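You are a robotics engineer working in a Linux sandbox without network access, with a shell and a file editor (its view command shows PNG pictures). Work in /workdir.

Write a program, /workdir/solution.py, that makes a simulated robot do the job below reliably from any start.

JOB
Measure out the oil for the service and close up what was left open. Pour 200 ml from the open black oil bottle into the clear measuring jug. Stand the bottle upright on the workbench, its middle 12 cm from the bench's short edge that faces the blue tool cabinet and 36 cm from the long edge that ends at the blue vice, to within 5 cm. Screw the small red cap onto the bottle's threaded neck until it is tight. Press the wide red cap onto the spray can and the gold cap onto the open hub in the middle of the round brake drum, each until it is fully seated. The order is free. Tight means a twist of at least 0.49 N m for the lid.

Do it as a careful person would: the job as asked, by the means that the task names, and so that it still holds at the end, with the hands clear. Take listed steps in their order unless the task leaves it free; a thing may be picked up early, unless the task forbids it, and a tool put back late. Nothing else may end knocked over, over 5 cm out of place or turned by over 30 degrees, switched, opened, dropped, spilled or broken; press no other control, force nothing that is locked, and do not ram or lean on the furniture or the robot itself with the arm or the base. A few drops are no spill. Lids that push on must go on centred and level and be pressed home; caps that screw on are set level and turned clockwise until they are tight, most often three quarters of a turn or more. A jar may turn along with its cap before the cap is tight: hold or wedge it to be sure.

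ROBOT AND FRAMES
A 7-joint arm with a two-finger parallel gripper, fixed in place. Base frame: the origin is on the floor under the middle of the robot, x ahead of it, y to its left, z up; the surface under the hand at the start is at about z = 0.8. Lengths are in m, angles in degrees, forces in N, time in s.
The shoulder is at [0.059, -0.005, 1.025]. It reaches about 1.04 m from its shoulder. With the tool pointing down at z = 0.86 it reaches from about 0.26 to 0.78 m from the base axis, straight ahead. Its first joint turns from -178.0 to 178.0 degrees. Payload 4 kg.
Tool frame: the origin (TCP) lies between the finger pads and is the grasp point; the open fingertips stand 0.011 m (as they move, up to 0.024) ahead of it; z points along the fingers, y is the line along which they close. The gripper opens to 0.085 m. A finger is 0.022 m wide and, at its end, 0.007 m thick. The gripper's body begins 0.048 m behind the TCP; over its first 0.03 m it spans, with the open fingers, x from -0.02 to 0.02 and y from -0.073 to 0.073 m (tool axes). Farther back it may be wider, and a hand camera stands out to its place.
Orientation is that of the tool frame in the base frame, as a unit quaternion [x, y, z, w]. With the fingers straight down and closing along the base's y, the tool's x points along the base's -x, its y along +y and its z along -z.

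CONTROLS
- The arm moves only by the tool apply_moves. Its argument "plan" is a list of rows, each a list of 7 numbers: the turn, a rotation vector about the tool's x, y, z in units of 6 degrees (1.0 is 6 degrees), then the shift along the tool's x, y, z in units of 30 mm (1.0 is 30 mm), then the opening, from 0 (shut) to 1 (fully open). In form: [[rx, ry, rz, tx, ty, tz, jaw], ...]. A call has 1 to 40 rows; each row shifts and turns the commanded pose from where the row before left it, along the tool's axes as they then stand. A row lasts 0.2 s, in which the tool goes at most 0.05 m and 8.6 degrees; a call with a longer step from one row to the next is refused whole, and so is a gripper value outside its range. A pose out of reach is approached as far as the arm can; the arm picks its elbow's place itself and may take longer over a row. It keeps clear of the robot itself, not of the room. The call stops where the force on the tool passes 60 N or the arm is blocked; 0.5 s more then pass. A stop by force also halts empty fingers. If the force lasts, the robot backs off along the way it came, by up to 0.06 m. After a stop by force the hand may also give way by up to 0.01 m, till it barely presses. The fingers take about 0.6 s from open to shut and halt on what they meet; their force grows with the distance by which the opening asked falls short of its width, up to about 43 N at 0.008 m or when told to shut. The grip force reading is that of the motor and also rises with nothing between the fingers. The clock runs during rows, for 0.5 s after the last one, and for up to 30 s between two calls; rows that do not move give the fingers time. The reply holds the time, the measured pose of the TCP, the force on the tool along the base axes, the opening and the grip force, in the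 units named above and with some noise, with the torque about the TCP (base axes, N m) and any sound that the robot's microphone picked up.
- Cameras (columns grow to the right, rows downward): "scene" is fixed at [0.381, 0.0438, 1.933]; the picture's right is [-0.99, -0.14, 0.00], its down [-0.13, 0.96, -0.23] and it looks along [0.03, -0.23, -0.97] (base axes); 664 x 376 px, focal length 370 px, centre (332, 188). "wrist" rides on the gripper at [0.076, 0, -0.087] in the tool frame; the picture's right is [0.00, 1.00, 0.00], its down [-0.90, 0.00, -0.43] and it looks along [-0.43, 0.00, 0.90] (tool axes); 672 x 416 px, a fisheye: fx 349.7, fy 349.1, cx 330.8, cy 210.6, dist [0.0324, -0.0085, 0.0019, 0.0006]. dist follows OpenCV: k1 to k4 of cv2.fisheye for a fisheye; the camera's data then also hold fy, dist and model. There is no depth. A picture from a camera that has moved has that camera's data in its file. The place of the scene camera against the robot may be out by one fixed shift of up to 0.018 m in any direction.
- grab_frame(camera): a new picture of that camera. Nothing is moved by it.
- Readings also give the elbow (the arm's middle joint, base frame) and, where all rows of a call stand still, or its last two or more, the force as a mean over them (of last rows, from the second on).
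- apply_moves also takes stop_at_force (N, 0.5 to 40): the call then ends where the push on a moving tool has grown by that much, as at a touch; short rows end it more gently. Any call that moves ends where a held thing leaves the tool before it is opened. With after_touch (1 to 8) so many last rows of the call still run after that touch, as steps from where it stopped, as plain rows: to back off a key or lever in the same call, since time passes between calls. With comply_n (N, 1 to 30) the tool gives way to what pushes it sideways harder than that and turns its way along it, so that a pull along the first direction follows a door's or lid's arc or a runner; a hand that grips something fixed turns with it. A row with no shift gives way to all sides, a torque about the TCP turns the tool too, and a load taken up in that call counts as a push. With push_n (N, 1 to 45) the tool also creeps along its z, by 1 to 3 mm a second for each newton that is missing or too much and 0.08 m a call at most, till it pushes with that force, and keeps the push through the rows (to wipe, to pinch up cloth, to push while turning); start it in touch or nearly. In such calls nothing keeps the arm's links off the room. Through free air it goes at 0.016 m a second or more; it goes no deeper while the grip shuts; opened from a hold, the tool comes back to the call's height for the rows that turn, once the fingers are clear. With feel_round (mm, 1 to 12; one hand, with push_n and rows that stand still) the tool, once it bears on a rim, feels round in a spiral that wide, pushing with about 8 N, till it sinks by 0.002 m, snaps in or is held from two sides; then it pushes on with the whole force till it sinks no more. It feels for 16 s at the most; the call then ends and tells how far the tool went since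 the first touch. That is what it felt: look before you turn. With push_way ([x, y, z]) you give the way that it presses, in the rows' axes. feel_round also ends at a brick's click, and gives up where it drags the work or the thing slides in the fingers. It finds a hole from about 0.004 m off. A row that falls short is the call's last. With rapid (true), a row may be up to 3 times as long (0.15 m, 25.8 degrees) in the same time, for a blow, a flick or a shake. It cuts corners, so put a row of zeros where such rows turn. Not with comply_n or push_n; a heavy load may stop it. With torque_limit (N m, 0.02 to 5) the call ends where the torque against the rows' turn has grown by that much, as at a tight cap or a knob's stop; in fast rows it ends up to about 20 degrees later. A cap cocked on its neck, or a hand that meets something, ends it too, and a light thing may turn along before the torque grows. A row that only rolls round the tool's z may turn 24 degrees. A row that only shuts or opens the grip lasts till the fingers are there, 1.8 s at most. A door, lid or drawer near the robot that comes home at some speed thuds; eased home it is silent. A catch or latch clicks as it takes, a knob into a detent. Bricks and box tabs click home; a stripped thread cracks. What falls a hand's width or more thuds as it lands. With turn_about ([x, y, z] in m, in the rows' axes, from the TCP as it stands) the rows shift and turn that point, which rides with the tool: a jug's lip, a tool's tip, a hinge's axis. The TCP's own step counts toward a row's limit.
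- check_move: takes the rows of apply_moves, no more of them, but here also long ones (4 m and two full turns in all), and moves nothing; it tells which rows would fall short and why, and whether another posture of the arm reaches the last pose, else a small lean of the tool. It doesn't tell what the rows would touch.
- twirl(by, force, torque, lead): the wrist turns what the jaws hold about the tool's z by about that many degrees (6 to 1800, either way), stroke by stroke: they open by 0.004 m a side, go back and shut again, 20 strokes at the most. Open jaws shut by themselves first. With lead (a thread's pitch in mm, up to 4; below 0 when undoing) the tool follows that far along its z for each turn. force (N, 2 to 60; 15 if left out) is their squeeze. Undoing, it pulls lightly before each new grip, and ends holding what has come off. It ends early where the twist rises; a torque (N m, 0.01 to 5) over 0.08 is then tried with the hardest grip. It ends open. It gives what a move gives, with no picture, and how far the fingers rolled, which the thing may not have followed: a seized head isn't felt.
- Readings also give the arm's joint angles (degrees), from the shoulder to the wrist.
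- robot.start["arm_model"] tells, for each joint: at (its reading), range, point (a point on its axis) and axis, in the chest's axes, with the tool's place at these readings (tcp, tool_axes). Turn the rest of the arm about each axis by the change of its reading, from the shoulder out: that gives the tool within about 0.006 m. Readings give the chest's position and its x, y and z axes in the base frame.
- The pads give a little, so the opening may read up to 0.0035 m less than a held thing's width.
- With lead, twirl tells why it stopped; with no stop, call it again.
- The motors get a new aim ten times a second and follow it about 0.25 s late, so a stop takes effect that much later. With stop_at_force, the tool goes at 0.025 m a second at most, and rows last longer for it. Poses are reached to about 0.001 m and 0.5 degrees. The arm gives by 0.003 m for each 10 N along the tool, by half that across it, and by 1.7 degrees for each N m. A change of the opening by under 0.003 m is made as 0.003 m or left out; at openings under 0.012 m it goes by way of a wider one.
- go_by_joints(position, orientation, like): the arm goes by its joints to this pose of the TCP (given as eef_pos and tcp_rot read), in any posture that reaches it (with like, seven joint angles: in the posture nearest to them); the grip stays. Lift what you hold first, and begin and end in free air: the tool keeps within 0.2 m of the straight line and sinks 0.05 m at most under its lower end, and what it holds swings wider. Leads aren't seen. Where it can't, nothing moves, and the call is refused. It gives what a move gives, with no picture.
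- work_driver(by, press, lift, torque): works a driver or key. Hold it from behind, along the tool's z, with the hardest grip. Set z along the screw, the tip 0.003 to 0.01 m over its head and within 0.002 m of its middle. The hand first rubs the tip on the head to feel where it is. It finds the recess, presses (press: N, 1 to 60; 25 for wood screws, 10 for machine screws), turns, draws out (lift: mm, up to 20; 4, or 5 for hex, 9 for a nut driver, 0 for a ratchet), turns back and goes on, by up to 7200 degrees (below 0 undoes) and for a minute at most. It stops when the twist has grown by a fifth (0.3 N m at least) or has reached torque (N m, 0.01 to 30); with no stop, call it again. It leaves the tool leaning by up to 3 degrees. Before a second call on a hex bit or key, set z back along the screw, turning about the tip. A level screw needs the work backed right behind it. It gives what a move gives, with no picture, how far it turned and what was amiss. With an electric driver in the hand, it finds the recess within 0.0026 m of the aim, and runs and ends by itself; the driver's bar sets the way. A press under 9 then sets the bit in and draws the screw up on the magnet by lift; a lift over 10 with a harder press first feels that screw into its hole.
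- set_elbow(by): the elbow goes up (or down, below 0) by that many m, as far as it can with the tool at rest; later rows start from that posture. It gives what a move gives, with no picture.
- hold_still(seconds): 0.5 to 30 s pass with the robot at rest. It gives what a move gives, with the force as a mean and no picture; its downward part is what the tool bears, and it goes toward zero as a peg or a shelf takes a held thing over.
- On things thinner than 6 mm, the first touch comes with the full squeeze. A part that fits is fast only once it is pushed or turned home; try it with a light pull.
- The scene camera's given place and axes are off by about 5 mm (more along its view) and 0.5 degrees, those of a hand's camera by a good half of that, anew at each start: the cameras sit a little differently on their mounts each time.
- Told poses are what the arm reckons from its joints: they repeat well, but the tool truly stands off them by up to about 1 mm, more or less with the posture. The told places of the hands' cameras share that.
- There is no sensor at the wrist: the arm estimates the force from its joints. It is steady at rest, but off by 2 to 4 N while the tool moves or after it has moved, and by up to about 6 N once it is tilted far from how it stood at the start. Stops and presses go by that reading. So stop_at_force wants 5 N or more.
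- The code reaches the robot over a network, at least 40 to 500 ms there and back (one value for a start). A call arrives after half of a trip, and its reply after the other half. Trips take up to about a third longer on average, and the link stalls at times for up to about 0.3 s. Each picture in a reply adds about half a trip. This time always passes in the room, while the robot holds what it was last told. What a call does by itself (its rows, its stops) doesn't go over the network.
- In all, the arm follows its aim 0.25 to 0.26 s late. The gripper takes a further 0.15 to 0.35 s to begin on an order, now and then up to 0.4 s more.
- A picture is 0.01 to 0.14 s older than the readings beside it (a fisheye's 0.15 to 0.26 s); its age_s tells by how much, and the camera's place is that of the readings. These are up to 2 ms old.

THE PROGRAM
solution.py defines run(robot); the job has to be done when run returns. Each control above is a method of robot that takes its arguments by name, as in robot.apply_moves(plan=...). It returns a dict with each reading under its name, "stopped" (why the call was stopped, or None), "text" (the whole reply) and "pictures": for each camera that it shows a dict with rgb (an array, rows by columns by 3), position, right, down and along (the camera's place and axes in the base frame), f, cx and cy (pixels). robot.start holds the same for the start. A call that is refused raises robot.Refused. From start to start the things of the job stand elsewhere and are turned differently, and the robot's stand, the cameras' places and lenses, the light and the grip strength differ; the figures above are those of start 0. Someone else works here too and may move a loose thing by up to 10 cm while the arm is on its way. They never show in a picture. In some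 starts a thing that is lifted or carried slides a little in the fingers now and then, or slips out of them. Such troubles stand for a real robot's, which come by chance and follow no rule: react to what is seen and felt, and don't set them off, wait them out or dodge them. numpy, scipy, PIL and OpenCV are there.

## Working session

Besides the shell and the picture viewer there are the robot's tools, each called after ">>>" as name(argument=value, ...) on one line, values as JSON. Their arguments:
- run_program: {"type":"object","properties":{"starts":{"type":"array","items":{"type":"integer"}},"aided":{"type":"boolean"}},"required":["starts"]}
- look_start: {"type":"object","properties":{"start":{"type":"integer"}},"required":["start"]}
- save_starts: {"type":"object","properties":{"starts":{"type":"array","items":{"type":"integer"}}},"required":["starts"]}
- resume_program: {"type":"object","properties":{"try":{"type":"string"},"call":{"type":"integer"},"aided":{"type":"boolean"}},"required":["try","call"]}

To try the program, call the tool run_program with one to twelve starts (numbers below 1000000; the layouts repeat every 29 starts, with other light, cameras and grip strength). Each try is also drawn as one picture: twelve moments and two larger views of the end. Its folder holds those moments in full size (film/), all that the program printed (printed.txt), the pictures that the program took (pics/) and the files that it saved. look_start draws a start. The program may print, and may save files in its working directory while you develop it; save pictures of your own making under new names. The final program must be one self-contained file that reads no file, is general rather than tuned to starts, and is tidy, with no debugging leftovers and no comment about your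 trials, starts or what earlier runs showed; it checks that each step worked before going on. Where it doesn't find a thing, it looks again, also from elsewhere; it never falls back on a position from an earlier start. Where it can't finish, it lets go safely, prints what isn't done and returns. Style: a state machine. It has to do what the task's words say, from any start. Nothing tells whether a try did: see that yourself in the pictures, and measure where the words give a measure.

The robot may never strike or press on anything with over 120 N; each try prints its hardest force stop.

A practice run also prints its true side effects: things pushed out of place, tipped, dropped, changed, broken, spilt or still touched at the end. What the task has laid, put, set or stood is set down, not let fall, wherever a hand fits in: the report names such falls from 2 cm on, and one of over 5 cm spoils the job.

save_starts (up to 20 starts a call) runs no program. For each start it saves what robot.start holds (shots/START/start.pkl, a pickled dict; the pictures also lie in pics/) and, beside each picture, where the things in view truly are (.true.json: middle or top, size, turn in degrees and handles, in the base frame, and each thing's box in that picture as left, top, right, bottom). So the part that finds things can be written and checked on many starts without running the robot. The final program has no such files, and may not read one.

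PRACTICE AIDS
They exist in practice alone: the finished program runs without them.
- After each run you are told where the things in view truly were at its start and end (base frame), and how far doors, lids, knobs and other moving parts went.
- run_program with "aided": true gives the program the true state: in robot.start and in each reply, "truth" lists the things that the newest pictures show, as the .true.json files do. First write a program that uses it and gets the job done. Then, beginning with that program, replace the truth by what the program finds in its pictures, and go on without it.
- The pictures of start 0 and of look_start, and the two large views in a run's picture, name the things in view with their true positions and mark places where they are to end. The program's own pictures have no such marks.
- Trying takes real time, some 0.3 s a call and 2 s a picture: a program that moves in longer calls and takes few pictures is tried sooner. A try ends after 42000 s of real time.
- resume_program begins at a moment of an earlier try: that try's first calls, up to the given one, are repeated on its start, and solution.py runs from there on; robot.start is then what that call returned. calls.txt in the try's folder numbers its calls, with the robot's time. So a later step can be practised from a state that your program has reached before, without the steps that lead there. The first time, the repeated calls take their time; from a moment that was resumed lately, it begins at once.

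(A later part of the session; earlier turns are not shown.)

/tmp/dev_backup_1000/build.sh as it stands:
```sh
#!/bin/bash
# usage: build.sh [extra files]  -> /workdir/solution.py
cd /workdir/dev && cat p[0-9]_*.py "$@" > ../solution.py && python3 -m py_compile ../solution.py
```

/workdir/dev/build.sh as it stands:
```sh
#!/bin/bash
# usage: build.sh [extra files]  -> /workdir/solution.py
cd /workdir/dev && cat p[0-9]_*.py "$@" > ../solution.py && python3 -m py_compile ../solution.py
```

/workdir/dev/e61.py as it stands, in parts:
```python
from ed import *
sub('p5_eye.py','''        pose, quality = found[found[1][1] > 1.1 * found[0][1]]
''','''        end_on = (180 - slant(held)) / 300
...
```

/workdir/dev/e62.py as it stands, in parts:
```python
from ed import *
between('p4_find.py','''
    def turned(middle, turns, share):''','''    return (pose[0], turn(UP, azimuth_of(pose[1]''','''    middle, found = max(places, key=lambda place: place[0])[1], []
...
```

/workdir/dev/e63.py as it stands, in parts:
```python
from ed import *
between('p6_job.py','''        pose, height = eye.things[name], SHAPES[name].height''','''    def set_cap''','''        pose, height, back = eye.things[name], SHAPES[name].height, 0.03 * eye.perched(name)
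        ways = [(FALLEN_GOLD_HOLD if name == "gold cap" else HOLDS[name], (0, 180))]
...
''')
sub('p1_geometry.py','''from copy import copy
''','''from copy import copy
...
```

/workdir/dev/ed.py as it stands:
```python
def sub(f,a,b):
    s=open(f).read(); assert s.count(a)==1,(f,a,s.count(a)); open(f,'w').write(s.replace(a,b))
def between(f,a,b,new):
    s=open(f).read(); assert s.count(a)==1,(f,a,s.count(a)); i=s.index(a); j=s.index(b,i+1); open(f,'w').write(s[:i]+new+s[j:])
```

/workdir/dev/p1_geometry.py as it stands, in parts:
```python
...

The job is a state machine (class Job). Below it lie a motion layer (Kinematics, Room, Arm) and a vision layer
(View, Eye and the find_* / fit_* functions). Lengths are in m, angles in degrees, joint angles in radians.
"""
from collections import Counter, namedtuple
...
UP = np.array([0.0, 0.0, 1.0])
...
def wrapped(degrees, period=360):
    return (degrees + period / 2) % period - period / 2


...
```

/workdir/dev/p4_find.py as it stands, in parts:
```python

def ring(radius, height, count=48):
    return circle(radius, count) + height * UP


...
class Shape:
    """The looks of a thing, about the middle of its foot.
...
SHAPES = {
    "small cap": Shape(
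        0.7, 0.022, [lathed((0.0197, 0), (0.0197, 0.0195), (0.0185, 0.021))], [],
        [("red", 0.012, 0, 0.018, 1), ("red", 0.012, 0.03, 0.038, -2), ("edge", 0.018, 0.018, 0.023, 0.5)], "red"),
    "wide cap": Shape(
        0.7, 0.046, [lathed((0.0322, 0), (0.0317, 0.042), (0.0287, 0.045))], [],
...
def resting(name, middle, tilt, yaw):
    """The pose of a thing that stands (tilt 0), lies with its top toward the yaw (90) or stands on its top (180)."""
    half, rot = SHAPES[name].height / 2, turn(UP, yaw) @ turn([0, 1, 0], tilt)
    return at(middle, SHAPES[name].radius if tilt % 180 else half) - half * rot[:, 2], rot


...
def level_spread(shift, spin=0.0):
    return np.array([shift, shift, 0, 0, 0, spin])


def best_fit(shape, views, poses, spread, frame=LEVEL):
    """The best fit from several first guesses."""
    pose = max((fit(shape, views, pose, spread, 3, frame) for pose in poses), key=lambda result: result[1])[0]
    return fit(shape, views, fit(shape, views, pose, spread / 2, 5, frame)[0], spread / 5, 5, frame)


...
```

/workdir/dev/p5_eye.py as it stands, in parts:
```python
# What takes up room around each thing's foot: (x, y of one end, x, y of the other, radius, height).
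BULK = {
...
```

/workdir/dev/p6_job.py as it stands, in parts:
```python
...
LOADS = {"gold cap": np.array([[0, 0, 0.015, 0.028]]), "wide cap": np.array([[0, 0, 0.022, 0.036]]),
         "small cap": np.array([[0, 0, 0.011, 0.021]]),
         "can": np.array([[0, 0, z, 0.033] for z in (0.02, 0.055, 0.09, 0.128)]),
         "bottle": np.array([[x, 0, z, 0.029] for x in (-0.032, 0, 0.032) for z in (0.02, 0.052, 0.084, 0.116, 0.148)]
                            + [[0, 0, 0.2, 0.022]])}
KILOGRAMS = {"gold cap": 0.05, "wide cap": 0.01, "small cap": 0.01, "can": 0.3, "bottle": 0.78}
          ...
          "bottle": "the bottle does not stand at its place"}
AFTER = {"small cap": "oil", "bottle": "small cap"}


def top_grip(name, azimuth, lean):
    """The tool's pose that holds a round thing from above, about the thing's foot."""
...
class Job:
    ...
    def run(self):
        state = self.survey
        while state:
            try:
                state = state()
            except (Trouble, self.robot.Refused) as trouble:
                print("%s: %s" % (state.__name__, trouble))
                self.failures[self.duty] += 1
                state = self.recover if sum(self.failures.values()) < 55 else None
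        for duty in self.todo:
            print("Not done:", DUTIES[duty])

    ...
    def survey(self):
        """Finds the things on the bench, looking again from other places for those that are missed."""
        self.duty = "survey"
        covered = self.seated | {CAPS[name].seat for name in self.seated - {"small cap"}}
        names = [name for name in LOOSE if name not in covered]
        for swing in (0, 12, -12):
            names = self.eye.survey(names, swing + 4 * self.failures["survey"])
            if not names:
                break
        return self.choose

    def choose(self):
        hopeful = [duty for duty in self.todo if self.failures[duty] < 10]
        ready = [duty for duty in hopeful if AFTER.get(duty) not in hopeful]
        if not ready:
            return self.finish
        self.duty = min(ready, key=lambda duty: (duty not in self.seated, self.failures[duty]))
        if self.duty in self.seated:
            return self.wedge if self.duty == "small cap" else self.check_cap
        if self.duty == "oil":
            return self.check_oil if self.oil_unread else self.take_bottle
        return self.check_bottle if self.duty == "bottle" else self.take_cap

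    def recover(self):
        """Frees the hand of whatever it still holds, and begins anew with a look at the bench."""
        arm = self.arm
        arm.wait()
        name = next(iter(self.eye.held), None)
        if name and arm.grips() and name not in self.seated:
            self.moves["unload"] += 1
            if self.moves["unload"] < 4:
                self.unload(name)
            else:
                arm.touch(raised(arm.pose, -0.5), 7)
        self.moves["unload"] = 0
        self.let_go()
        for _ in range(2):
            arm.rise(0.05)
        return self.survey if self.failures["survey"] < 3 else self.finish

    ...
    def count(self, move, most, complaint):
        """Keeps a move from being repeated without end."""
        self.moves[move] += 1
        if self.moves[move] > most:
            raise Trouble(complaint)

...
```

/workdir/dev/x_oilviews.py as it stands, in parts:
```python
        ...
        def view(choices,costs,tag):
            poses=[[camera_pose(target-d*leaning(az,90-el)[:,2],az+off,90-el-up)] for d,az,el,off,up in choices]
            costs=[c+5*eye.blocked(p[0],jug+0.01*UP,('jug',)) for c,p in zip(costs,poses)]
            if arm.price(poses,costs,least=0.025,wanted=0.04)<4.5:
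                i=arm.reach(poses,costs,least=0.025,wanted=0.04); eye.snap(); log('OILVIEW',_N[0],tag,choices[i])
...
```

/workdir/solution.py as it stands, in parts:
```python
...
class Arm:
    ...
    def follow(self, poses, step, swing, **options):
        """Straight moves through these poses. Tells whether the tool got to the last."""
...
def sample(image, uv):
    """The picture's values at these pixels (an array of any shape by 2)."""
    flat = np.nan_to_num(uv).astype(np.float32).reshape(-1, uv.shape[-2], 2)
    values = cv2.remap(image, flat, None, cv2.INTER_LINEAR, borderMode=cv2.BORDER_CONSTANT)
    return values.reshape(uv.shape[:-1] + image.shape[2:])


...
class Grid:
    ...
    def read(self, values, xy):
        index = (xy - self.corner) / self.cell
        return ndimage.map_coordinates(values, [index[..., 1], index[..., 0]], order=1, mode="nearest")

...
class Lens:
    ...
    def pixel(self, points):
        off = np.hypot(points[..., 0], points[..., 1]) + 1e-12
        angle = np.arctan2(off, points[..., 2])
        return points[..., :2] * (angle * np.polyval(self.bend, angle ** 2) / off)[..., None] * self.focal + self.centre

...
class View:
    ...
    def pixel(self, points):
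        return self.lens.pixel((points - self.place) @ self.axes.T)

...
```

```bash
cd /workdir/dev; cat > e64.py <<'EOF'
from ed import *
sub('p6_job.py','''                self.failures[self.duty] += 1
                state = self.recover if sum(self.failures.values()) < 55 else None
''','''                self.failures[self.duty] += 1 if self.eye.held else 2
                state = self.recover if sum(self.failures.values()) < 8 * PATIENCE else None
''')
sub('p6_job.py','self.failures[duty] < 10]','self.failures[duty] < PATIENCE]')
sub('p6_job.py','swing + 4 * self.failures["survey"]','swing + 2 * self.failures["survey"]')
sub('p6_job.py','self.failures["survey"] < 3 else','self.failures["survey"] < PATIENCE else')
sub('p6_job.py','''AFTER = {"small cap": "oil", "bottle": "small cap"}
''','''AFTER = {"small cap": "oil", "bottle": "small cap"}
# The failures after which a duty is given up. Those with an empty hand count twice, as they tend to recur.
PATIENCE = 10
''')
EOF
python3 e64.py; ./build.sh; cd ..; awk 'length>120{print FILENAME": "FNR": "length}' solution.py; python3 -m pyflakes solution.py 2>&1 | head; python3 - <<'EOF'
import ast,re
s=open('/workdir/solution.py').read(); t=ast.parse(s)
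names=set()
for n in ast.walk(t):
    if isinstance(n,(ast.FunctionDef,ast.ClassDef)): names.add(n.name)
    if isinstance(n,ast.Name) and isinstance(n.ctx,ast.Store): names.add(n.id)
    if isinstance(n,ast.Attribute) and isinstance(n.ctx,ast.Store): names.add(n.attr)
    if isinstance(n,ast.arg): names.add(n.arg)
print([n for n in names if len(re.findall(r'\b%s\b'%n,s))<2])
for k in ('red','rust','gold','blue','dark','bench'): print(k,s.count('"%s"'%k))
print(len(s.splitlines()))
EOF
sed -n '/^# -* job$/,/def set_cap/p' solution.py
```

```text
solution.py: 757: 121
solution.py: 835: 121
solution.py: 909: 121
solution.py: 910: 122
solution.py: 944: 122
solution.py: 1291: 122
solution.py: 1433: 122
solution.py: 1455: 122
solution.py: 2035: 122
python3.13: No module named pyflakes
[]
red 11
rust 3
gold 4
blue 6
dark 8
bench 18
2047
# --------------------------------------------------------------------------------------------------------- job

# How a thing is held: its width as the jaws read it, the opening asked, the fingers' height over its foot.
Hold = namedtuple("Hold", "width ask low")
HOLDS = {"gold cap": Hold(0.0496, 0, 0.012), "wide cap": Hold(0.0625, 0.056, 0.012),
         "small cap": Hold(0.0393, 0, 0.003), "can": Hold(0.066, 0.06, 0.108), "bottle": Hold(0.033, 0, 0.199)}
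SIDE_HOLD, FALLEN_GOLD_HOLD = Hold(0.0552, 0, 0.125), Hold(0.053, 0, 0.012)
# Where the hand can't stand a cap upright: the tilts and the heights over the bench at which it may be left instead.
# The red caps then lie on their sides; the gold one, which can't, topples onto its foot.
HALFWAY = {"wide cap": [(90, 0)], "small cap": [(90, 0)], "gold cap": [(44, 0.018), (48, 0.018), (52, 0.018)]}
# Each thing that is carried, as balls about its foot.
LOADS = {"gold cap": np.array([[0, 0, 0.015, 0.028]]), "wide cap": np.array([[0, 0, 0.022, 0.036]]),
         "small cap": np.array([[0, 0, 0.011, 0.021]]),
         "can": np.array([[0, 0, z, 0.033] for z in (0.02, 0.055, 0.09, 0.128)]),
         "bottle": np.array([[x, 0, z, 0.029] for x in (-0.032, 0, 0.032) for z in (0.02, 0.052, 0.084, 0.116, 0.148)]
                            + [[0, 0, 0.2, 0.022]])}
KILOGRAMS = {"gold cap": 0.05, "wide cap": 0.01, "small cap": 0.01, "can": 0.3, "bottle": 0.78}
OPEN = 0.085
TIGHT_TORQUE = 0.49
GOAL_FROM_CORNER = np.array([-0.12, -0.36, 0])
WEDGE_FROM_VICE = np.array([-0.092, -0.035, 0])
DUTIES = {"gold cap": "the gold cap is not pressed home on the hub",
          "wide cap": "the wide cap is not pressed home on the spray can",
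          "oil": "the oil is not measured out",
          "small cap": "the small cap is not tight on the bottle",
          "bottle": "the bottle does not stand at its place"}
AFTER = {"small cap": "oil", "bottle": "small cap"}
# The failures after which a duty is given up. Those with an empty hand count twice, as they tend to recur.
PATIENCE = 10


def top_grip(name, azimuth, lean):
    """The tool's pose that holds a round thing from above, about the thing's foot."""
    hold, rot = HOLDS[name], leaning(azimuth, lean)
    edge = 0.011 * min(1, lean / 25)
    height = hold.low + (0.011 - edge) * np.sin(np.radians(lean))
    return height * UP - rot @ [-edge, 0, fingertip(hold.width)], rot


def side_grip(end, pitch):
    """The tool's pose that holds the bottle by its broad faces, coming from one end."""
    return SIDE_HOLD.low * UP - 0.026 * heading(end), leaning(end, 90 - pitch)


def tip_grip(name, tilt, azimuth, lean, width):
    """The tool's pose, about the foot of a fallen cap, that takes it with the very fingertips."""
    rot = turn([0, 1, 0], -tilt) @ leaning(azimuth, lean)
    pinch = 0.008 if name == "gold cap" and tilt > 135 else SHAPES[name].height / 2
    return pinch * UP - (fingertip(width) + 0.011 - SHAPES[name].height / 2) * rot[:, 2], rot


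def tipped(jug, way, side, tilt):
    """The bottle's pose when it tips toward the azimuth way, one broad side down, its lip over the jug."""
    rot = turn(UP, way + 90 * side) @ turn([1, 0, 0], side * tilt)
    height = np.interp(tilt, (0, 30, 45, 60, 75, 100), (0.315, 0.285, 0.26, 0.235, 0.21, 0.195))
    lip = jug + height * UP - np.interp(tilt, (0, 30, 45), (0.11, 0.05, 0.02)) * heading(way)
    return lip - rot @ [0, -side * 0.0165, 0.21], rot


def standing(grip, foot, azimuth):
    """The tool's pose, facing the azimuth, at which a thing in this grip stands upright on a place."""
    return chain((foot, turn(UP, azimuth - facing(grip[1]))), grip)


def as_load(name, pose):
    """A thing's balls in the tool frame, given its pose there."""
    balls = LOADS[name]
    return np.column_stack([balls[:, :3] @ pose[1].T + pose[0], balls[:, 3], [KILOGRAMS[name] / len(balls)] * len(balls)])


def ways_to_take(name, pose, grips, back=0.0):
    """Paths down to each grip on a thing and up again, beginning where the fingers are well above it."""
    top, paths = max((part @ pose[1][2]).max() for part in SHAPES[name].parts) + pose[0][2], []
    for grip in grips:
        tool = chain(pose, grip)
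        before, lift = backed(tool, back), top - tool[0][2] + 0.06
        paths.append([raised(before, lift), raised(before, lift / 2), before, tool, raised(tool, 0.05)])
    return paths


def ways_down(poses, grip):
    """Paths that bring a thing in this grip down to each pose, and take the empty hand away."""
    downs = [chain(pose, grip) for pose in poses]
    return [[raised(down, 0.12), raised(down, 0.06), down] + [raised(backed(down, 0.02), by) for by in (0, 0.08, 0.17)]
            for down in downs]


def ways_to_pour(jug, grip):
    """Paths that tip the bottle over the jug, their costs, and for each the first arguments of tipped()."""
    choices = [(jug + lift * UP, way, side) for lift in (0, 0.035, 0.07) for way in range(0, 360, 10) for side in (1, -1)]
    tilts = np.linspace(0, STEEPEST, 8)
    return ([[chain(tipped(*choice, tilt), grip) for tilt in tilts] for choice in choices],
            [50 * (place - jug)[2] for place, _, _ in choices], choices)


class Job:
    """The state machine. Each state is a method that returns the next state; a Trouble leads to recover."""

    def __init__(self, robot):
        self.robot, self.room = robot, Room()
        self.arm = Arm(robot, self.room)
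        self.eye = Eye(robot, self.arm, self.room)
        self.oil, self.oil_left, self.oil_unread = 0.0, None, False
        self.todo, self.duty = list(DUTIES), "survey"
        self.seated = set()
        self.failures, self.moves = Counter(), Counter()
        self.can_stood = self.spout = None

    def run(self):
        state = self.survey
        while state:
            try:
                state = state()
            except (Trouble, self.robot.Refused) as trouble:
                print("%s: %s" % (state.__name__, trouble))
                self.failures[self.duty] += 1 if self.eye.held else 2
                state = self.recover if sum(self.failures.values()) < 8 * PATIENCE else None
        for duty in self.todo:
            print("Not done:", DUTIES[duty])

    # States: the course of the job

    def survey(self):
        """Finds the things on the bench, looking again from other places for those that are missed."""
        self.duty = "survey"
        covered = self.seated | {CAPS[name].seat for name in self.seated - {"small cap"}}
        names = [name for name in LOOSE if name not in covered]
        for swing in (0, 12, -12):
            names = self.eye.survey(names, swing + 2 * self.failures["survey"])
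            if not names:
                break
        return self.choose

    def choose(self):
        hopeful = [duty for duty in self.todo if self.failures[duty] < PATIENCE]
        ready = [duty for duty in hopeful if AFTER.get(duty) not in hopeful]
        if not ready:
            return self.finish
        self.duty = min(ready, key=lambda duty: (duty not in self.seated, self.failures[duty]))
        if self.duty in self.seated:
            return self.wedge if self.duty == "small cap" else self.check_cap
        if self.duty == "oil":
            return self.check_oil if self.oil_unread else self.take_bottle
        return self.check_bottle if self.duty == "bottle" else self.take_cap

    def recover(self):
        """Frees the hand of whatever it still holds, and begins anew with a look at the bench."""
        arm = self.arm
        arm.wait()
        name = next(iter(self.eye.held), None)
        if name and arm.grips() and name not in self.seated:
            self.moves["unload"] += 1
            if self.moves["unload"] < 4:
                self.unload(name)
            else:
                arm.touch(raised(arm.pose, -0.5), 7)
        self.moves["unload"] = 0
        self.let_go()
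        for _ in range(2):
            arm.rise(0.05)
        return self.survey if self.failures["survey"] < PATIENCE else self.finish

    def finish(self):
        self.arm.rise(0.05)

    # States: the caps

    def take_cap(self):
        name, cap = self.duty, CAPS[self.duty]
        seat = self.eye.place_of(cap.seat)
        pose = self.eye.look_at(name)
        if name != "small cap" and self.eye.on_seat(name):
            self.seated.add(name)
            return self.check_cap
        if slant(pose) > 1 or self.eye.perched(name):
            return self.fetch_cap
        grips, costs = [], []
        for lean in (0,) if name == "small cap" else (0, 15, 25, 35, 45, 55):
            grip = top_grip(name, 0, lean)
            onward = self.arm.price(self.ways_onto(seat, grip), skip=(cap.seat, name), load=as_load(name, undo(grip)))
            grips += [top_grip(name, azimuth, lean) for azimuth in AROUND]
            costs += [onward + lean / 60] * len(AROUND)
        if min(costs) == np.inf:
            raise Trouble("the hand can't get at the %s" % cap.seat)
        if self.price_of_taking(name, pose, grips, costs) == np.inf:
            return self.take_cap if self.shift_can(name, grips, costs) else self.fetch_cap
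        self.arm.sounds = ""
        self.take(name, grips, costs, HOLDS[name])
        return self.set_cap

    def fetch_cap(self):
        """Brings a cap that has fallen over, or stands in an awkward place, to a free place and nearer to upright."""
        name, eye = self.duty, self.eye
        self.count(name, 14, "the %s does not come to stand upright" % name)
        pose, height, back = eye.things[name], SHAPES[name].height, 0.03 * eye.perched(name)
        ways = [(FALLEN_GOLD_HOLD if name == "gold cap" else HOLDS[name], (0, 180))]
        if tilt_of(pose) == 90 and not back:
            ways.append((Hold(height, height - 0.008, 0), (90, -90)))
        spins = [turn(UP, spin) for spin in (AROUND if back or is_level(pose) else (0,))]
        poses, prices = self.spare_poses(name)
        for hold, azimuths in ways:
            grips, costs, plain = [], [], []
            for azimuth, lean in product(azimuths, (-52, -45, -35, 0, 20, 35, 45, 55, 68)):
                grip = tip_grip(name, slant(pose), azimuth, lean, hold.width)
                onward = self.arm.price(ways_down(poses, grip), prices, skip=(name, "bench"))
                for spin in spins:
                    grips.append(chain((np.zeros(3), spin), grip))
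                    costs.append(onward + abs(lean) / 100 + 10 * abs(pose[1][2] @ grips[-1][1][:, 1]))
                    plain.append(grip)
            if self.price_of_taking(name, pose, grips, costs, back) < np.inf:
                self.hold(name, undo(plain[self.take(name, grips, costs, hold, back)]))
                self.put_down(name, poses, prices)
                return self.take_cap
        raise Trouble("the hand can't get at the %s" % name)

    def set_cap(self):
```

```bash
cd /workdir; awk 'length>120{print FNR": "$0}' solution.py
```

```text
757:     "corner": Shape(0.3, 0, [], [np.outer(np.abs(np.linspace(-0.6, 0.6, 61)), way) for way in ((-1, 0, 0), (0, -1, 0))]),
835:             score = score + weight * total / np.maximum(cv2.filter2D(count, -1, kernel), min(1.5, len(self.views) * 0.7))
909:                 yaws, spread = (range(0, 360, 30), level_spread(0.012, 17)) if tilt == 90 else ([0], level_spread(0.007))
910:             pose, quality = best_fit(SHAPES[name], chart.views, [resting(name, place, tilt, yaw) for yaw in yaws], spread)
944:     return len(bench) > 50 and np.percentile(sample(view.rgb[..., 0], view.pixel(far_half)), 25) < 0.92 * np.median(bench)
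1291:             stale = [sum(3 * max(0, 1 - abs(wrapped(azimuth - other)) / 40) for other in taken) for _, azimuth in choices]
1433:     return np.column_stack([balls[:, :3] @ pose[1].T + pose[0], balls[:, 3], [KILOGRAMS[name] / len(balls)] * len(balls)])
1455:     choices = [(jug + lift * UP, way, side) for lift in (0, 0.035, 0.07) for way in range(0, 360, 10) for side in (1, -1)]
2035:         arm.follow([(cap + lean @ (arm.p - cap) + 0.002 * toward - 0.004 * along, lean @ arm.rot)], 0.004, 2, push_n=push)
```

```bash
cd /workdir/dev; cat > e65.py <<'EOF'
from ed import *
sub('p4_find.py','''    "corner": Shape(0.3, 0, [], [np.outer(''','''    "corner": Shape(
        0.3, 0, [], [np.outer(''')
sub('p4_find.py','''            score = score + weight * total / np.maximum(cv2.filter2D(count, -1, kernel), min(1.5, len(self.views) * 0.7))
''','''            seen = np.maximum(cv2.filter2D(count, -1, kernel), min(1.5, len(self.views) * 0.7))
            score = score + weight * total / seen
''')
sub('p4_find.py','''            else:
                yaws, spread = (range(0, 360, 30), level_spread(0.012, 17)) if tilt == 90 else ([0], level_spread(0.007))
            pose, quality = best_fit(SHAPES[name], chart.views, [resting(name, place, tilt, yaw) for yaw in yaws], spread)
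''','''            elif tilt == 90:
                yaws, spread = range(0, 360, 30), level_spread(0.012, 17)
            else:
                yaws, spread = [0], level_spread(0.007)
            guesses = [resting(name, place, tilt, yaw) for yaw in yaws]
            pose, quality = best_fit(SHAPES[name], chart.views, guesses, spread)
''')
sub('p4_find.py','''    return len(bench) > 50 and np.percentile(sample(view.rgb[..., 0], view.pixel(far_half)), 25) < 0.92 * np.median(bench)
''','''    shade = np.percentile(sample(view.rgb[..., 0], view.pixel(far_half)), 25)
    return len(bench) > 50 and shade < 0.92 * np.median(bench)
''')
sub('p5_eye.py','''            stale = [sum(3 * max(0, 1 - abs(wrapped(azimuth - other)) / 40) for other in taken) for _, azimuth in choices]
''','''            stale = [sum(3 * max(0, 1 - abs(wrapped(azimuth - other)) / 40) for other in taken)
                     for _, azimuth in choices]
''')
sub('p6_job.py','''    balls = LOADS[name]
    return np.column_stack([balls[:, :3] @ pose[1].T + pose[0], balls[:, 3], [KILOGRAMS[name] / len(balls)] * len(balls)])
''','''    balls = LOADS[name]
    masses = np.full(len(balls), KILOGRAMS[name] / len(balls))
    return np.column_stack([balls[:, :3] @ pose[1].T + pose[0], balls[:, 3], masses])
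''')
sub('p6_job.py','''    choices = [(jug + lift * UP, way, side) for lift in (0, 0.035, 0.07) for way in range(0, 360, 10) for side in (1, -1)]
''','''    choices = list(product([jug + lift * UP for lift in (0, 0.035, 0.07)], range(0, 360, 10), (1, -1)))
''')
sub('p6_job.py','''        arm.follow([(cap + lean @ (arm.p - cap) + 0.002 * toward - 0.004 * along, lean @ arm.rot)], 0.004, 2, push_n=push)
''','''        jammed = cap + lean @ (arm.p - cap) + 0.002 * toward - 0.004 * along, lean @ arm.rot
        arm.follow([jammed], 0.004, 2, push_n=push)
''')
sub('p6_job.py','''except (Trouble, self.robot.Refused) as trouble:''','''except (Trouble, self.robot.Refused, LookupError, ValueError) as trouble:''')
sub('p1_geometry.py','''The job is a state machine (class Job). Below it lie a motion layer (Kinematics, Room, Arm) and a vision layer
(View, Eye and the find_* / fit_* functions). Lengths are in m, angles in degrees, joint angles in radians.
''','''The job is a state machine (class Job, at the end). Below it lie a motion layer (Kinematics, Room, Arm), a vision
layer that fits each thing's outline to the hand camera's pictures (View, Shape, Chart, Eye) and a model of the
pour (Gauge). A pose is a pair (place, axes). Lengths are in m, angles in degrees, joint angles in radians.
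''')
sub('p4_find.py','''

def ring(radius, height, count=48):''','''

# ------------------------------------------------------------------------------------------------------ shapes

def ring(radius, height, count=48):''')
sub('p5_eye.py','''# What takes up room around each''','''# --------------------------------------------------------------------------------------------------------- eye

# What takes up room around each''')
EOF
python3 e65.py; ./build.sh; cd ..; awk 'length>120{print FNR": "$0}' solution.py; grep -n -B3 -A1 "^# ----" solution.py | head -70; cd dev;  OMP_NUM_THREADS=1 timeout 500 python3 plan29.py 20 24 8 2>&1 | tail -12; mkdir -p bak3; cp p[0-9]_*.py bak3/
```

```text
22-    """A step did not work out; the state machine decides how to go on."""
23-
24-
25:# ---------------------------------------------------------------------------------------------------- geometry
26-
--
108-    return radius * np.stack([np.cos(a), np.sin(a), 0 * a], 1)
109-
110-
111:# ------------------------------------------------------------------------------------------------------ motion
112-
--
465-        return np.array(self.reply["mean force"])
466-
467-
468:# ------------------------------------------------------------------------------------------------------ vision
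469-
--
659-    return mount
660-
661-
662:# ------------------------------------------------------------------------------------------------------ shapes
663-
--
984-    return jug_millilitres(level) if abs(low) < 0.008 and level > JUG_FLOOR else None
985-
986-
987:# --------------------------------------------------------------------------------------------------------- eye
988-
--
1309-        return None
1310-
1311-
1312:# --------------------------------------------------------------------------------------------------------- oil
1313-
--
1375-        return float(np.interp(most - excess, KEPT[::-1], TILTS[::-1]))
1376-
1377-
1378:# --------------------------------------------------------------------------------------------------------- job
1379-
20 take 918/0.1/15|set_c 61/0.1/15|take 176/0.1/35|set_c 14/0.1/35|SHIFT 25/0.1/35|take 22/0.8/62|find_ 209/0.4/62|aim 294/0.2/96|put_d 160/0.1/62|oil_i 16/0.8/50|oil_i 16/0.4/50|oil_i 16/0.3/50|The jug holds 200 ml, as seen.
take 66/0.3/0|set_c 24/0.7/0|wedge 59/0.4/0| 17s
24 take 530/0.2/0|set_c 121/0.1/0|take 281/0.1/35|set_c 16/0.1/35|take 8/0.7/70|find_ 153/0.4/70|aim 289/0.2/94|put_d 174/0.4/70|oil_i 77/0.4/50|oil_i 77/0.3/50|oil_i 77/0.8/50|The jug holds 200 ml, as seen.
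take 70/0.3/0|set_c 18/0.4/0|wedge 42/1.5/0| 14s
8 take 918/0.1/15|set_c 45/0.2/15|take 182/0.1/45|set_c 11/0.3/45|take 16/0.7/54|find_ 225/0.3/54|aim 179/0.4/97|put_d 201/0.3/54|oil_i 44/0.4/50|oil_i 44/0.6/50|oil_i 44/0.5/50|The jug holds 200 ml, as seen.
take 66/0.5/0|set_c 24/1.0/0|wedge 59/0.4/0| 12s
```

```bash
cd /workdir; ls; wc -l solution.py; python3 -c "import ast;ast.parse(open('solution.py').read())"; for s in 600 604 590 591 595 601; do echo $s $((s%29)); done
```

```text
__pycache__
dev
pics
runs
shots
solution.py
start0
2061 solution.py
600 20
604 24
590 10
591 11
595 15
601 21
```

>>> run_program(starts=[600,604,596,582,585,589])

```text
start 600: the program ran to its end; ended at 632 s after 389 calls; force stops 0; side effects: none; picture: runs/045_start600/film.png
truly, at the start (base frame, m): motor oil bottle middle [0.367, 0.706, 0.911], turned -179.0 degrees; measuring jug middle [0.482, 0.593, 0.872], turned 0.0 degrees; workbench top top [0.55, 0.63, 0.8], turned 180.0 degrees; penetrating oil can middle [0.637, 0.604, 0.881], turned 17.0 degrees; brake drum middle [0.714, 0.242, 0.834], turned -113.0 degrees; vice jaw middle [0.24, 0.2, 0.87], slid to -0.0 (shut 0.0, open 0.08)
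truly, at the end (base frame, m): motor oil bottle middle [0.356, 0.444, 0.911], turned -99.0 degrees; measuring jug middle [0.482, 0.593, 0.872], turned 0.0 degrees; workbench top top [0.55, 0.63, 0.8], turned 180.0 degrees; penetrating oil can middle [0.637, 0.604, 0.881], turned 17.0 degrees; brake drum middle [0.714, 0.242, 0.834], turned -113.0 degrees; lid middle [0.356, 0.444, 1.016], turned 170.0 degrees; vice jaw middle [0.24, 0.2, 0.87], slid to 0.0 (shut 0.0, open 0.08); vice screw bar middle [0.165, 0.2, 0.846], turned to 0.0 degrees (shut 0.0, open 200.0); spark plug middle [0.49, 0.42, 0.843], turned -166.0 degrees; mower cylinder head middle [0.49, 0.42, 0.818], turned -166.0 degrees
truly, parts that move: vice jaw slides from 0 (shut) to 80 (open) mm: -0 at the start, -0 to -0 on the way, 0 at the end; vice screw bar turns from 0 (shut) to 200 (open) degrees: -0 at the start, -0 to -0 on the way, 0 at the end; first side latch turns from 0 (shut) to 80 (open) degrees: 55 at the start, 55 to 55 on the way, 55 at the end; second front latch turns from 0 (shut) to 80 (open) degrees: 55 at the start, 55 to 55 on the way, 55 at the end
The jug holds 162 ml, as seen.
The jug holds 204 ml, as seen.
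set_cap: the arm was stopped on its way: the held thing left the tool; the commanded pose is now the measured one

start 604: the program ran to its end; ended at 1151 s after 610 calls; force stops 0; side effects: brake drum/cap tipped; brake drum was pushed out of place; picture: runs/045_start604/film.png
truly, at the start (base frame, m): motor oil bottle middle [0.366, 0.453, 0.911], turned 7.0 degrees; measuring jug middle [0.557, 0.437, 0.872], turned 167.0 degrees; workbench top top [0.6, 0.38, 0.8], turned 180.0 degrees; penetrating oil can middle [0.798, 0.398, 0.881], turned 86.0 degrees; brake drum middle [0.719, -0.003, 0.834], turned -87.0 degrees; vice jaw middle [0.29, -0.05, 0.87], slid to -0.0 (shut 0.0, open 0.08); vice screw bar middle [0.215, -0.05, 0.846], turned to -0.0 degrees (shut 0.0, open 200.0); lid middle [0.48, 0.06, 0.811], turned 180.0 degrees; spark plug middle [0.54, 0.17, 0.843], turned -166.0 degrees; grease cap middle [0.58, -0.06, 0.815], turned 180.0 degrees
truly, at the end (base frame, m): motor oil bottle middle [0.407, 0.203, 0.911], turned -71.0 degrees; measuring jug middle [0.557, 0.437, 0.872], turned 167.0 degrees; workbench top top [0.6, 0.38, 0.8], turned 180.0 degrees; penetrating oil can middle [0.798, 0.397, 0.881], turned 86.0 degrees; brake drum middle [0.792, -0.034, 0.834], turned -105.0 degrees; lid middle [0.407, 0.203, 1.016], turned 19.0 degrees; vice jaw middle [0.29, -0.05, 0.87], slid to 0.0 (shut 0.0, open 0.08); spark plug middle [0.54, 0.17, 0.843], turned -166.0 degrees
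truly, parts that move: vice jaw slides from 0 (shut) to 80 (open) mm: -0 at the start, -0 to -0 on the way, 0 at the end; vice screw bar turns from 0 (shut) to 200 (open) degrees: -0 at the start, -0 to -0 on the way, 0 at the end; first side latch turns from 0 (shut) to 80 (open) degrees: 55 at the start, 55 to 55 on the way, 55 at the end
check_cap: the gold cap has come off its seat
The jug holds 173 ml, as seen.
The jug holds 194 ml, as seen.
wedge: the bottle has slid in the fingers
fetch_cap: the gold cap does not stay in place
fetch_cap: the gold cap does not stay in place
fetch_cap: no way found for the arm
fetch_cap: no way found for the arm
Not done: the gold cap is not pressed home on the hub

start 596: the program ran to its end; ended at 909 s after 473 calls; force stops 0; side effects: none; picture: runs/045_start596/film.png
truly, at the start (base frame, m): motor oil bottle middle [0.273, 0.718, 0.911], turned -91.0 degrees; measuring jug middle [0.426, 0.62, 0.872], turned -98.0 degrees; workbench top top [0.55, 0.63, 0.8], turned 180.0 degrees; penetrating oil can middle [0.624, 0.527, 0.881], turned 9.0 degrees; brake drum middle [0.757, 0.264, 0.834], turned 71.0 degrees; vice screw bar middle [0.165, 0.2, 0.846], turned to -0.0 degrees (shut 0.0, open 200.0); vice jaw middle [0.24, 0.2, 0.87], slid to -0.0 (shut 0.0, open 0.08)
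truly, at the end (base frame, m): motor oil bottle middle [0.372, 0.461, 0.911], turned -93.0 degrees; measuring jug middle [0.426, 0.62, 0.872], turned -98.0 degrees; workbench top top [0.55, 0.63, 0.8], turned 180.0 degrees; penetrating oil can middle [0.622, 0.527, 0.881], turned 9.0 degrees; brake drum middle [0.757, 0.264, 0.834], turned 71.0 degrees; lid middle [0.372, 0.461, 1.016], turned -156.0 degrees; vice jaw middle [0.24, 0.2, 0.87], slid to 0.0 (shut 0.0, open 0.08); vice screw bar middle [0.165, 0.2, 0.846], turned to 0.0 degrees (shut 0.0, open 200.0); spark plug middle [0.49, 0.42, 0.843], turned -166.0 degrees; mower cylinder head middle [0.49, 0.42, 0.818], turned -166.0 degrees; lid middle [0.622, 0.527, 0.953], turned -167.0 degrees
truly, parts that move: vice screw bar turns from 0 (shut) to 200 (open) degrees: -0 at the start, -0 to -0 on the way, 0 at the end; vice jaw slides from 0 (shut) to 80 (open) mm: -0 at the start, -0 to -0 on the way, 0 at the end; first side latch turns from 0 (shut) to 80 (open) degrees: 55 at the start, 55 to 55 on the way, 55 at the end; second front latch turns from 0 (shut) to 80 (open) degrees: 55 at the start, 55 to 55 on the way, 55 at the end
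The jug holds 187 ml, as seen.
The jug holds 201 ml, as seen.
set_cap: the arm was stopped on its way: the held thing left the tool; the commanded pose is now the measured one

start 582: the program ran to its end; ended at 594 s after 339 calls; force stops 0; side effects: none; picture: runs/045_start582/film.png
truly, at the start (base frame, m): motor oil bottle middle [0.395, -0.037, 0.911], turned 42.0 degrees; measuring jug middle [0.611, 0.045, 0.872], turned -62.0 degrees; workbench top top [0.693, -0.156, 0.8], turned 135.0 degrees; penetrating oil can middle [0.785, -0.091, 0.881], turned 143.0 degrees; brake drum middle [0.59, -0.559, 0.834], turned 124.0 degrees; vice jaw middle [0.169, -0.24, 0.87], slid to -0.0 (shut 0.0, open 0.08); vice screw bar middle [0.117, -0.187, 0.846], turned to -0.0 degrees (shut 0.0, open 200.0); lid middle [0.382, -0.297, 0.811], turned 135.0 degrees; grease cap middle [0.368, -0.453, 0.815], turned 135.0 degrees
truly, at the end (base frame, m): motor oil bottle middle [0.46, -0.145, 0.911], turned 37.0 degrees; measuring jug middle [0.611, 0.045, 0.872], turned -62.0 degrees; workbench top top [0.693, -0.156, 0.8], turned 135.0 degrees; penetrating oil can middle [0.785, -0.091, 0.881], turned 143.0 degrees; brake drum middle [0.59, -0.559, 0.834], turned 124.0 degrees; lid middle [0.46, -0.145, 1.016], turned 118.0 degrees; vice jaw middle [0.169, -0.24, 0.87], slid to 0.0 (shut 0.0, open 0.08); vice screw bar middle [0.117, -0.187, 0.846], turned to 0.0 degrees (shut 0.0, open 200.0); spark plug middle [0.502, -0.262, 0.843], turned 149.0 degrees; mower cylinder head middle [0.502, -0.262, 0.818], turned 149.0 degrees
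truly, parts that move: vice jaw slides from 0 (shut) to 80 (open) mm: -0 at the start, -0 to -0 on the way, 0 at the end; vice screw bar turns from 0 (shut) to 200 (open) degrees: -0 at the start, -0 to -0 on the way, 0 at the end; first side latch turns from 0 (shut) to 80 (open) degrees: 55 at the start, 55 to 55 on the way, 55 at the end
The jug holds 185 ml, as seen.
The jug holds 215 ml, as seen.

start 585: the program ran to its end; ended at 602 s after 333 calls; force stops 0; side effects: none; picture: runs/045_start585/film.png
truly, at the start (base frame, m): motor oil bottle middle [0.385, 0.242, 0.911], turned 179.0 degrees; measuring jug middle [0.389, 0.429, 0.872], turned 12.0 degrees; workbench top top [0.55, 0.33, 0.8], turned 180.0 degrees; penetrating oil can middle [0.615, 0.167, 0.881], turned -99.0 degrees; brake drum middle [0.76, -0.098, 0.834], turned -86.0 degrees; vice jaw middle [0.24, -0.1, 0.87], slid to -0.0 (shut 0.0, open 0.08); vice screw bar middle [0.165, -0.1, 0.846], turned to -0.0 degrees (shut 0.0, open 200.0); grease cap middle [0.53, -0.11, 0.815], turned 180.0 degrees
truly, at the end (base frame, m): motor oil bottle middle [0.354, 0.148, 0.911], turned 107.0 degrees; measuring jug middle [0.389, 0.429, 0.872], turned 12.0 degrees; workbench top top [0.55, 0.33, 0.8], turned 180.0 degrees; penetrating oil can middle [0.615, 0.167, 0.881], turned -99.0 degrees; brake drum middle [0.76, -0.098, 0.834], turned -86.0 degrees; lid middle [0.354, 0.148, 1.016], turned 18.0 degrees; vice jaw middle [0.24, -0.1, 0.87], slid to 0.0 (shut 0.0, open 0.08); vice screw bar middle [0.165, -0.1, 0.846], turned to 0.0 degrees (shut 0.0, open 200.0); spark plug middle [0.49, 0.12, 0.843], turned -166.0 degrees; mower cylinder head middle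 [0.49, 0.12, 0.818], turned -166.0 degrees; lid middle [0.615, 0.167, 0.953], turned 179.0 degrees
truly, parts that move: vice jaw slides from 0 (shut) to 80 (open) mm: -0 at the start, -0 to -0 on the way, 0 at the end; vice screw bar turns from 0 (shut) to 200 (open) degrees: -0 at the start, -0 to -0 on the way, 0 at the end; first side latch turns from 0 (shut) to 80 (open) degrees: 55 at the start, 55 to 55 on the way, 55 at the end; second front latch turns from 0 (shut) to 80 (open) degrees: 55 at the start, 55 to 55 on the way, 55 at the end
The jug holds 178 ml, as seen.
The jug holds 195 ml, as seen.

start 589: the program ran to its end; ended at 712 s after 370 calls; force stops 0; side effects: none; picture: runs/045_start589/film.png
truly, at the start (base frame, m): motor oil bottle middle [0.539, 0.003, 0.911], turned -128.0 degrees; measuring jug middle [0.677, -0.139, 0.872], turned -135.0 degrees; workbench top top [0.693, -0.226, 0.8], turned 135.0 degrees; penetrating oil can middle [0.643, -0.371, 0.881], turned 138.0 degrees; brake drum middle [0.585, -0.619, 0.834], turned -61.0 degrees; vice jaw middle [0.169, -0.311, 0.87], slid to -0.0 (shut 0.0, open 0.08); vice screw bar middle [0.117, -0.258, 0.846], turned to -0.0 degrees (shut 0.0, open 200.0); lid middle [0.382, -0.368, 0.811], turned 135.0 degrees; spark plug middle [0.502, -0.332, 0.843], turned 149.0 degrees; mower cylinder head middle [0.502, -0.332, 0.818], turned 149.0 degrees; grease cap middle [0.368, -0.523, 0.815], turned 135.0 degrees
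truly, at the end (base frame, m): motor oil bottle middle [0.426, -0.22, 0.911], turned -173.0 degrees; measuring jug middle [0.677, -0.139, 0.872], turned -135.0 degrees; workbench top top [0.693, -0.226, 0.8], turned 135.0 degrees; penetrating oil can middle [0.644, -0.327, 0.881], turned 139.0 degrees; brake drum middle [0.585, -0.619, 0.834], turned -61.0 degrees; lid middle [0.426, -0.22, 1.016], turned -72.0 degrees; vice jaw middle [0.169, -0.311, 0.87], slid to 0.0 (shut 0.0, open 0.08); vice screw bar middle [0.117, -0.258, 0.846], turned to 0.0 degrees (shut 0.0, open 200.0); spark plug middle [0.502, -0.332, 0.843], turned 149.0 degrees; lid middle [0.644, -0.327, 0.953], turned 138.0 degrees; mower cylinder head middle [0.502, -0.332, 0.818], turned 149.0 degrees
truly, parts that move: vice jaw slides from 0 (shut) to 80 (open) mm: -0 at the start, -0 to -0 on the way, 0 at the end; vice screw bar turns from 0 (shut) to 200 (open) degrees: -0 at the start, -0 to -0 on the way, 0 at the end; first side latch turns from 0 (shut) to 80 (open) degrees: 55 at the start, 55 to 55 on the way, 55 at the end
The jug holds 125 ml, as seen.
The jug holds 186 ml, as seen.
The jug holds 202 ml, as seen.
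```

```bash
cd /workdir; ls runs/045_start604 runs/045_start604/film; ls runs/045_start604/pics | wc -l; cat runs/045_start604/calls.txt | cut -c1-160 | head -250
```

```text
runs/045_start604:
calls.txt
film
film.png
pics
printed.txt
solution.py

runs/045_start604/film:
00_0s.png
01_45s.png
02_80s.png
03_134s.png
04_191s.png
05_265s.png
06_373s.png
07_517s.png
08_674s.png
09_840s.png
10_987s.png
11_1151s.png
236
1 4.7 s go_by_joints
2 9.4 s go_by_joints
3 10.5 s hold_still
4 10.7 s grab_frame
5 14.1 s go_by_joints
6 15.2 s hold_still
7 15.4 s grab_frame
8 17.8 s go_by_joints
9 18.9 s hold_still
10 19.1 s grab_frame
11 20.7 s go_by_joints
12 21.8 s hold_still
13 21.9 s grab_frame
14 24.4 s go_by_joints
15 25.6 s hold_still
16 25.7 s grab_frame
17 27.6 s go_by_joints
18 28.7 s hold_still
19 28.9 s grab_frame
20 39.6 s go_by_joints
21 40.7 s hold_still
22 40.8 s grab_frame
23 45.2 s go_by_joints
24 46.4 s hold_still
25 46.5 s grab_frame
26 47.6 s apply_moves
27 50.6 s apply_moves
28 52.8 s apply_moves
29 54.2 s apply_moves
30 56.2 s go_by_joints
31 58.0 s go_by_joints
32 59.2 s hold_still
33 59.3 s grab_frame
34 60.7 s apply_moves
35 61.8 s apply_moves
36 63.4 s apply_moves
37 66.0 s apply_moves
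38 68.0 s apply_moves
39 69.5 s apply_moves
40 70.5 s apply_moves
41 74.4 s go_by_joints
42 75.5 s hold_still
43 75.7 s grab_frame
44 77.2 s hold_still
45 78.0 s apply_moves
46 79.7 s apply_moves
47 81.1 s apply_moves
48 84.9 s go_by_joints
49 86.0 s hold_still
50 86.2 s grab_frame
51 89.4 s go_by_joints
52 90.6 s hold_still
53 90.8 s grab_frame
54 93.1 s go_by_joints
55 94.3 s hold_still
56 94.4 s grab_frame
57 96.8 s go_by_joints
58 98.0 s hold_still
59 98.2 s grab_frame
60 101.4 s go_by_joints
61 102.5 s hold_still
62 102.7 s grab_frame
63 104.4 s go_by_joints
64 105.6 s hold_still
65 105.7 s grab_frame
66 114.1 s go_by_joints
67 115.2 s hold_still
68 115.4 s grab_frame
69 118.2 s go_by_joints
70 119.3 s hold_still
71 119.4 s grab_frame
72 120.5 s apply_moves
73 124.2 s apply_moves
74 126.3 s apply_moves
75 127.7 s apply_moves
76 130.6 s go_by_joints
77 131.8 s hold_still
78 131.9 s grab_frame
79 134.5 s apply_moves
80 137.0 s apply_moves
81 139.4 s apply_moves
82 142.1 s apply_moves
83 143.7 s apply_moves
84 145.3 s apply_moves
85 146.9 s apply_moves
86 149.1 s go_by_joints
87 150.2 s hold_still
88 150.4 s grab_frame
89 153.1 s go_by_joints
90 155.5 s apply_moves
91 156.7 s apply_moves
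92 159.7 s apply_moves
93 163.0 s apply_moves
94 166.5 s apply_moves
95 167.9 s apply_moves
96 168.8 s apply_moves
97 170.3 s apply_moves
98 172.0 s go_by_joints
99 173.2 s hold_still
100 173.3 s grab_frame
101 176.1 s go_by_joints
102 178.2 s go_by_joints
103 179.3 s hold_still
104 179.4 s grab_frame
105 186.5 s go_by_joints
106 191.2 s go_by_joints
107 192.3 s hold_still
108 192.4 s grab_frame
109 193.6 s apply_moves
110 200.3 s apply_moves
111 201.8 s apply_moves
112 203.5 s apply_moves
113 205.0 s apply_moves
114 207.5 s go_by_joints
115 208.6 s hold_still
116 208.8 s grab_frame
117 212.5 s go_by_joints
118 214.1 s go_by_joints
119 215.2 s hold_still
120 215.4 s grab_frame
121 218.8 s apply_moves
122 219.9 s hold_still
123 220.1 s grab_frame
124 222.2 s apply_moves
125 223.3 s hold_still
126 224.7 s hold_still
127 226.0 s hold_still
128 227.4 s hold_still
129 228.7 s hold_still
130 229.8 s apply_moves
131 231.1 s hold_still
132 232.4 s hold_still
133 233.8 s hold_still
134 235.1 s hold_still
135 235.9 s apply_moves
136 237.3 s hold_still
137 238.7 s hold_still
138 240.0 s hold_still
139 241.4 s hold_still
140 242.7 s hold_still
141 244.1 s hold_still
142 244.9 s apply_moves
143 246.2 s hold_still
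144 247.6 s hold_still
145 248.9 s hold_still
146 250.3 s hold_still
147 251.6 s hold_still
148 252.9 s hold_still
149 254.3 s hold_still
150 255.7 s hold_still
151 256.5 s apply_moves
152 257.8 s hold_still
153 259.3 s hold_still
154 260.6 s hold_still
155 262.0 s hold_still
156 263.3 s hold_still
157 264.7 s hold_still
158 266.0 s hold_still
159 267.3 s hold_still
160 268.7 s hold_still
161 270.1 s hold_still
162 274.1 s apply_moves
163 276.1 s go_by_joints
164 278.6 s go_by_joints
165 279.8 s hold_still
166 279.9 s grab_frame
167 281.8 s apply_moves
168 285.0 s apply_moves
169 286.3 s apply_moves
170 289.2 s apply_moves
171 291.9 s go_by_joints
172 295.2 s go_by_joints
173 298.5 s go_by_joints
174 299.7 s hold_still
175 299.9 s grab_frame
176 304.1 s go_by_joints
177 308.0 s go_by_joints
178 309.1 s hold_still
179 309.2 s grab_frame
180 312.1 s go_by_joints
181 314.6 s go_by_joints
182 317.5 s go_by_joints
183 319.6 s go_by_joints
184 320.8 s hold_still
185 320.9 s grab_frame
186 324.5 s go_by_joints
187 327.1 s go_by_joints
188 329.4 s go_by_joints
189 332.1 s go_by_joints
190 333.8 s go_by_joints
191 335.5 s go_by_joints
192 336.7 s hold_still
193 336.8 s grab_frame
194 340.1 s go_by_joints
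195 343.2 s go_by_joints
196 344.3 s hold_still
197 344.5 s grab_frame
198 353.3 s go_by_joints
199 354.9 s go_by_joints
200 356.1 s hold_still
201 356.2 s grab_frame
202 357.4 s apply_moves
203 363.8 s apply_moves
204 365.4 s apply_moves
205 367.4 s apply_moves
206 368.8 s apply_moves
207 371.5 s go_by_joints
208 372.7 s hold_still
209 372.8 s grab_frame
210 375.7 s go_by_joints
211 376.8 s hold_still
212 377.0 s grab_frame
213 379.0 s apply_moves
214 382.3 s apply_moves
215 383.8 s apply_moves
216 386.5 s apply_moves
217 391.7 s go_by_joints
218 392.8 s hold_still
219 392.9 s grab_frame
220 401.9 s go_by_joints
221 403.1 s hold_still
222 403.2 s grab_frame
223 404.3 s apply_moves
224 410.8 s apply_moves
225 412.4 s apply_moves
226 414.1 s apply_moves
227 415.6 s apply_moves
228 417.8 s go_by_joints
229 418.9 s hold_still
230 419.1 s grab_frame
231 422.1 s go_by_joints
232 424.8 s go_by_joints
233 426.0 s hold_still
234 426.1 s grab_frame
235 429.3 s apply_moves
236 430.5 s hold_still
237 430.6 s grab_frame
238 432.9 s apply_moves
239 434.1 s hold_still
240 435.6 s hold_still
241 436.9 s hold_still
242 438.3 s hold_still
243 439.7 s hold_still
244 440.5 s apply_moves
245 441.9 s hold_still
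246 443.2 s hold_still
247 444.6 s hold_still
248 445.9 s hold_still
249 446.8 s apply_moves
250 448.2 s hold_still
```

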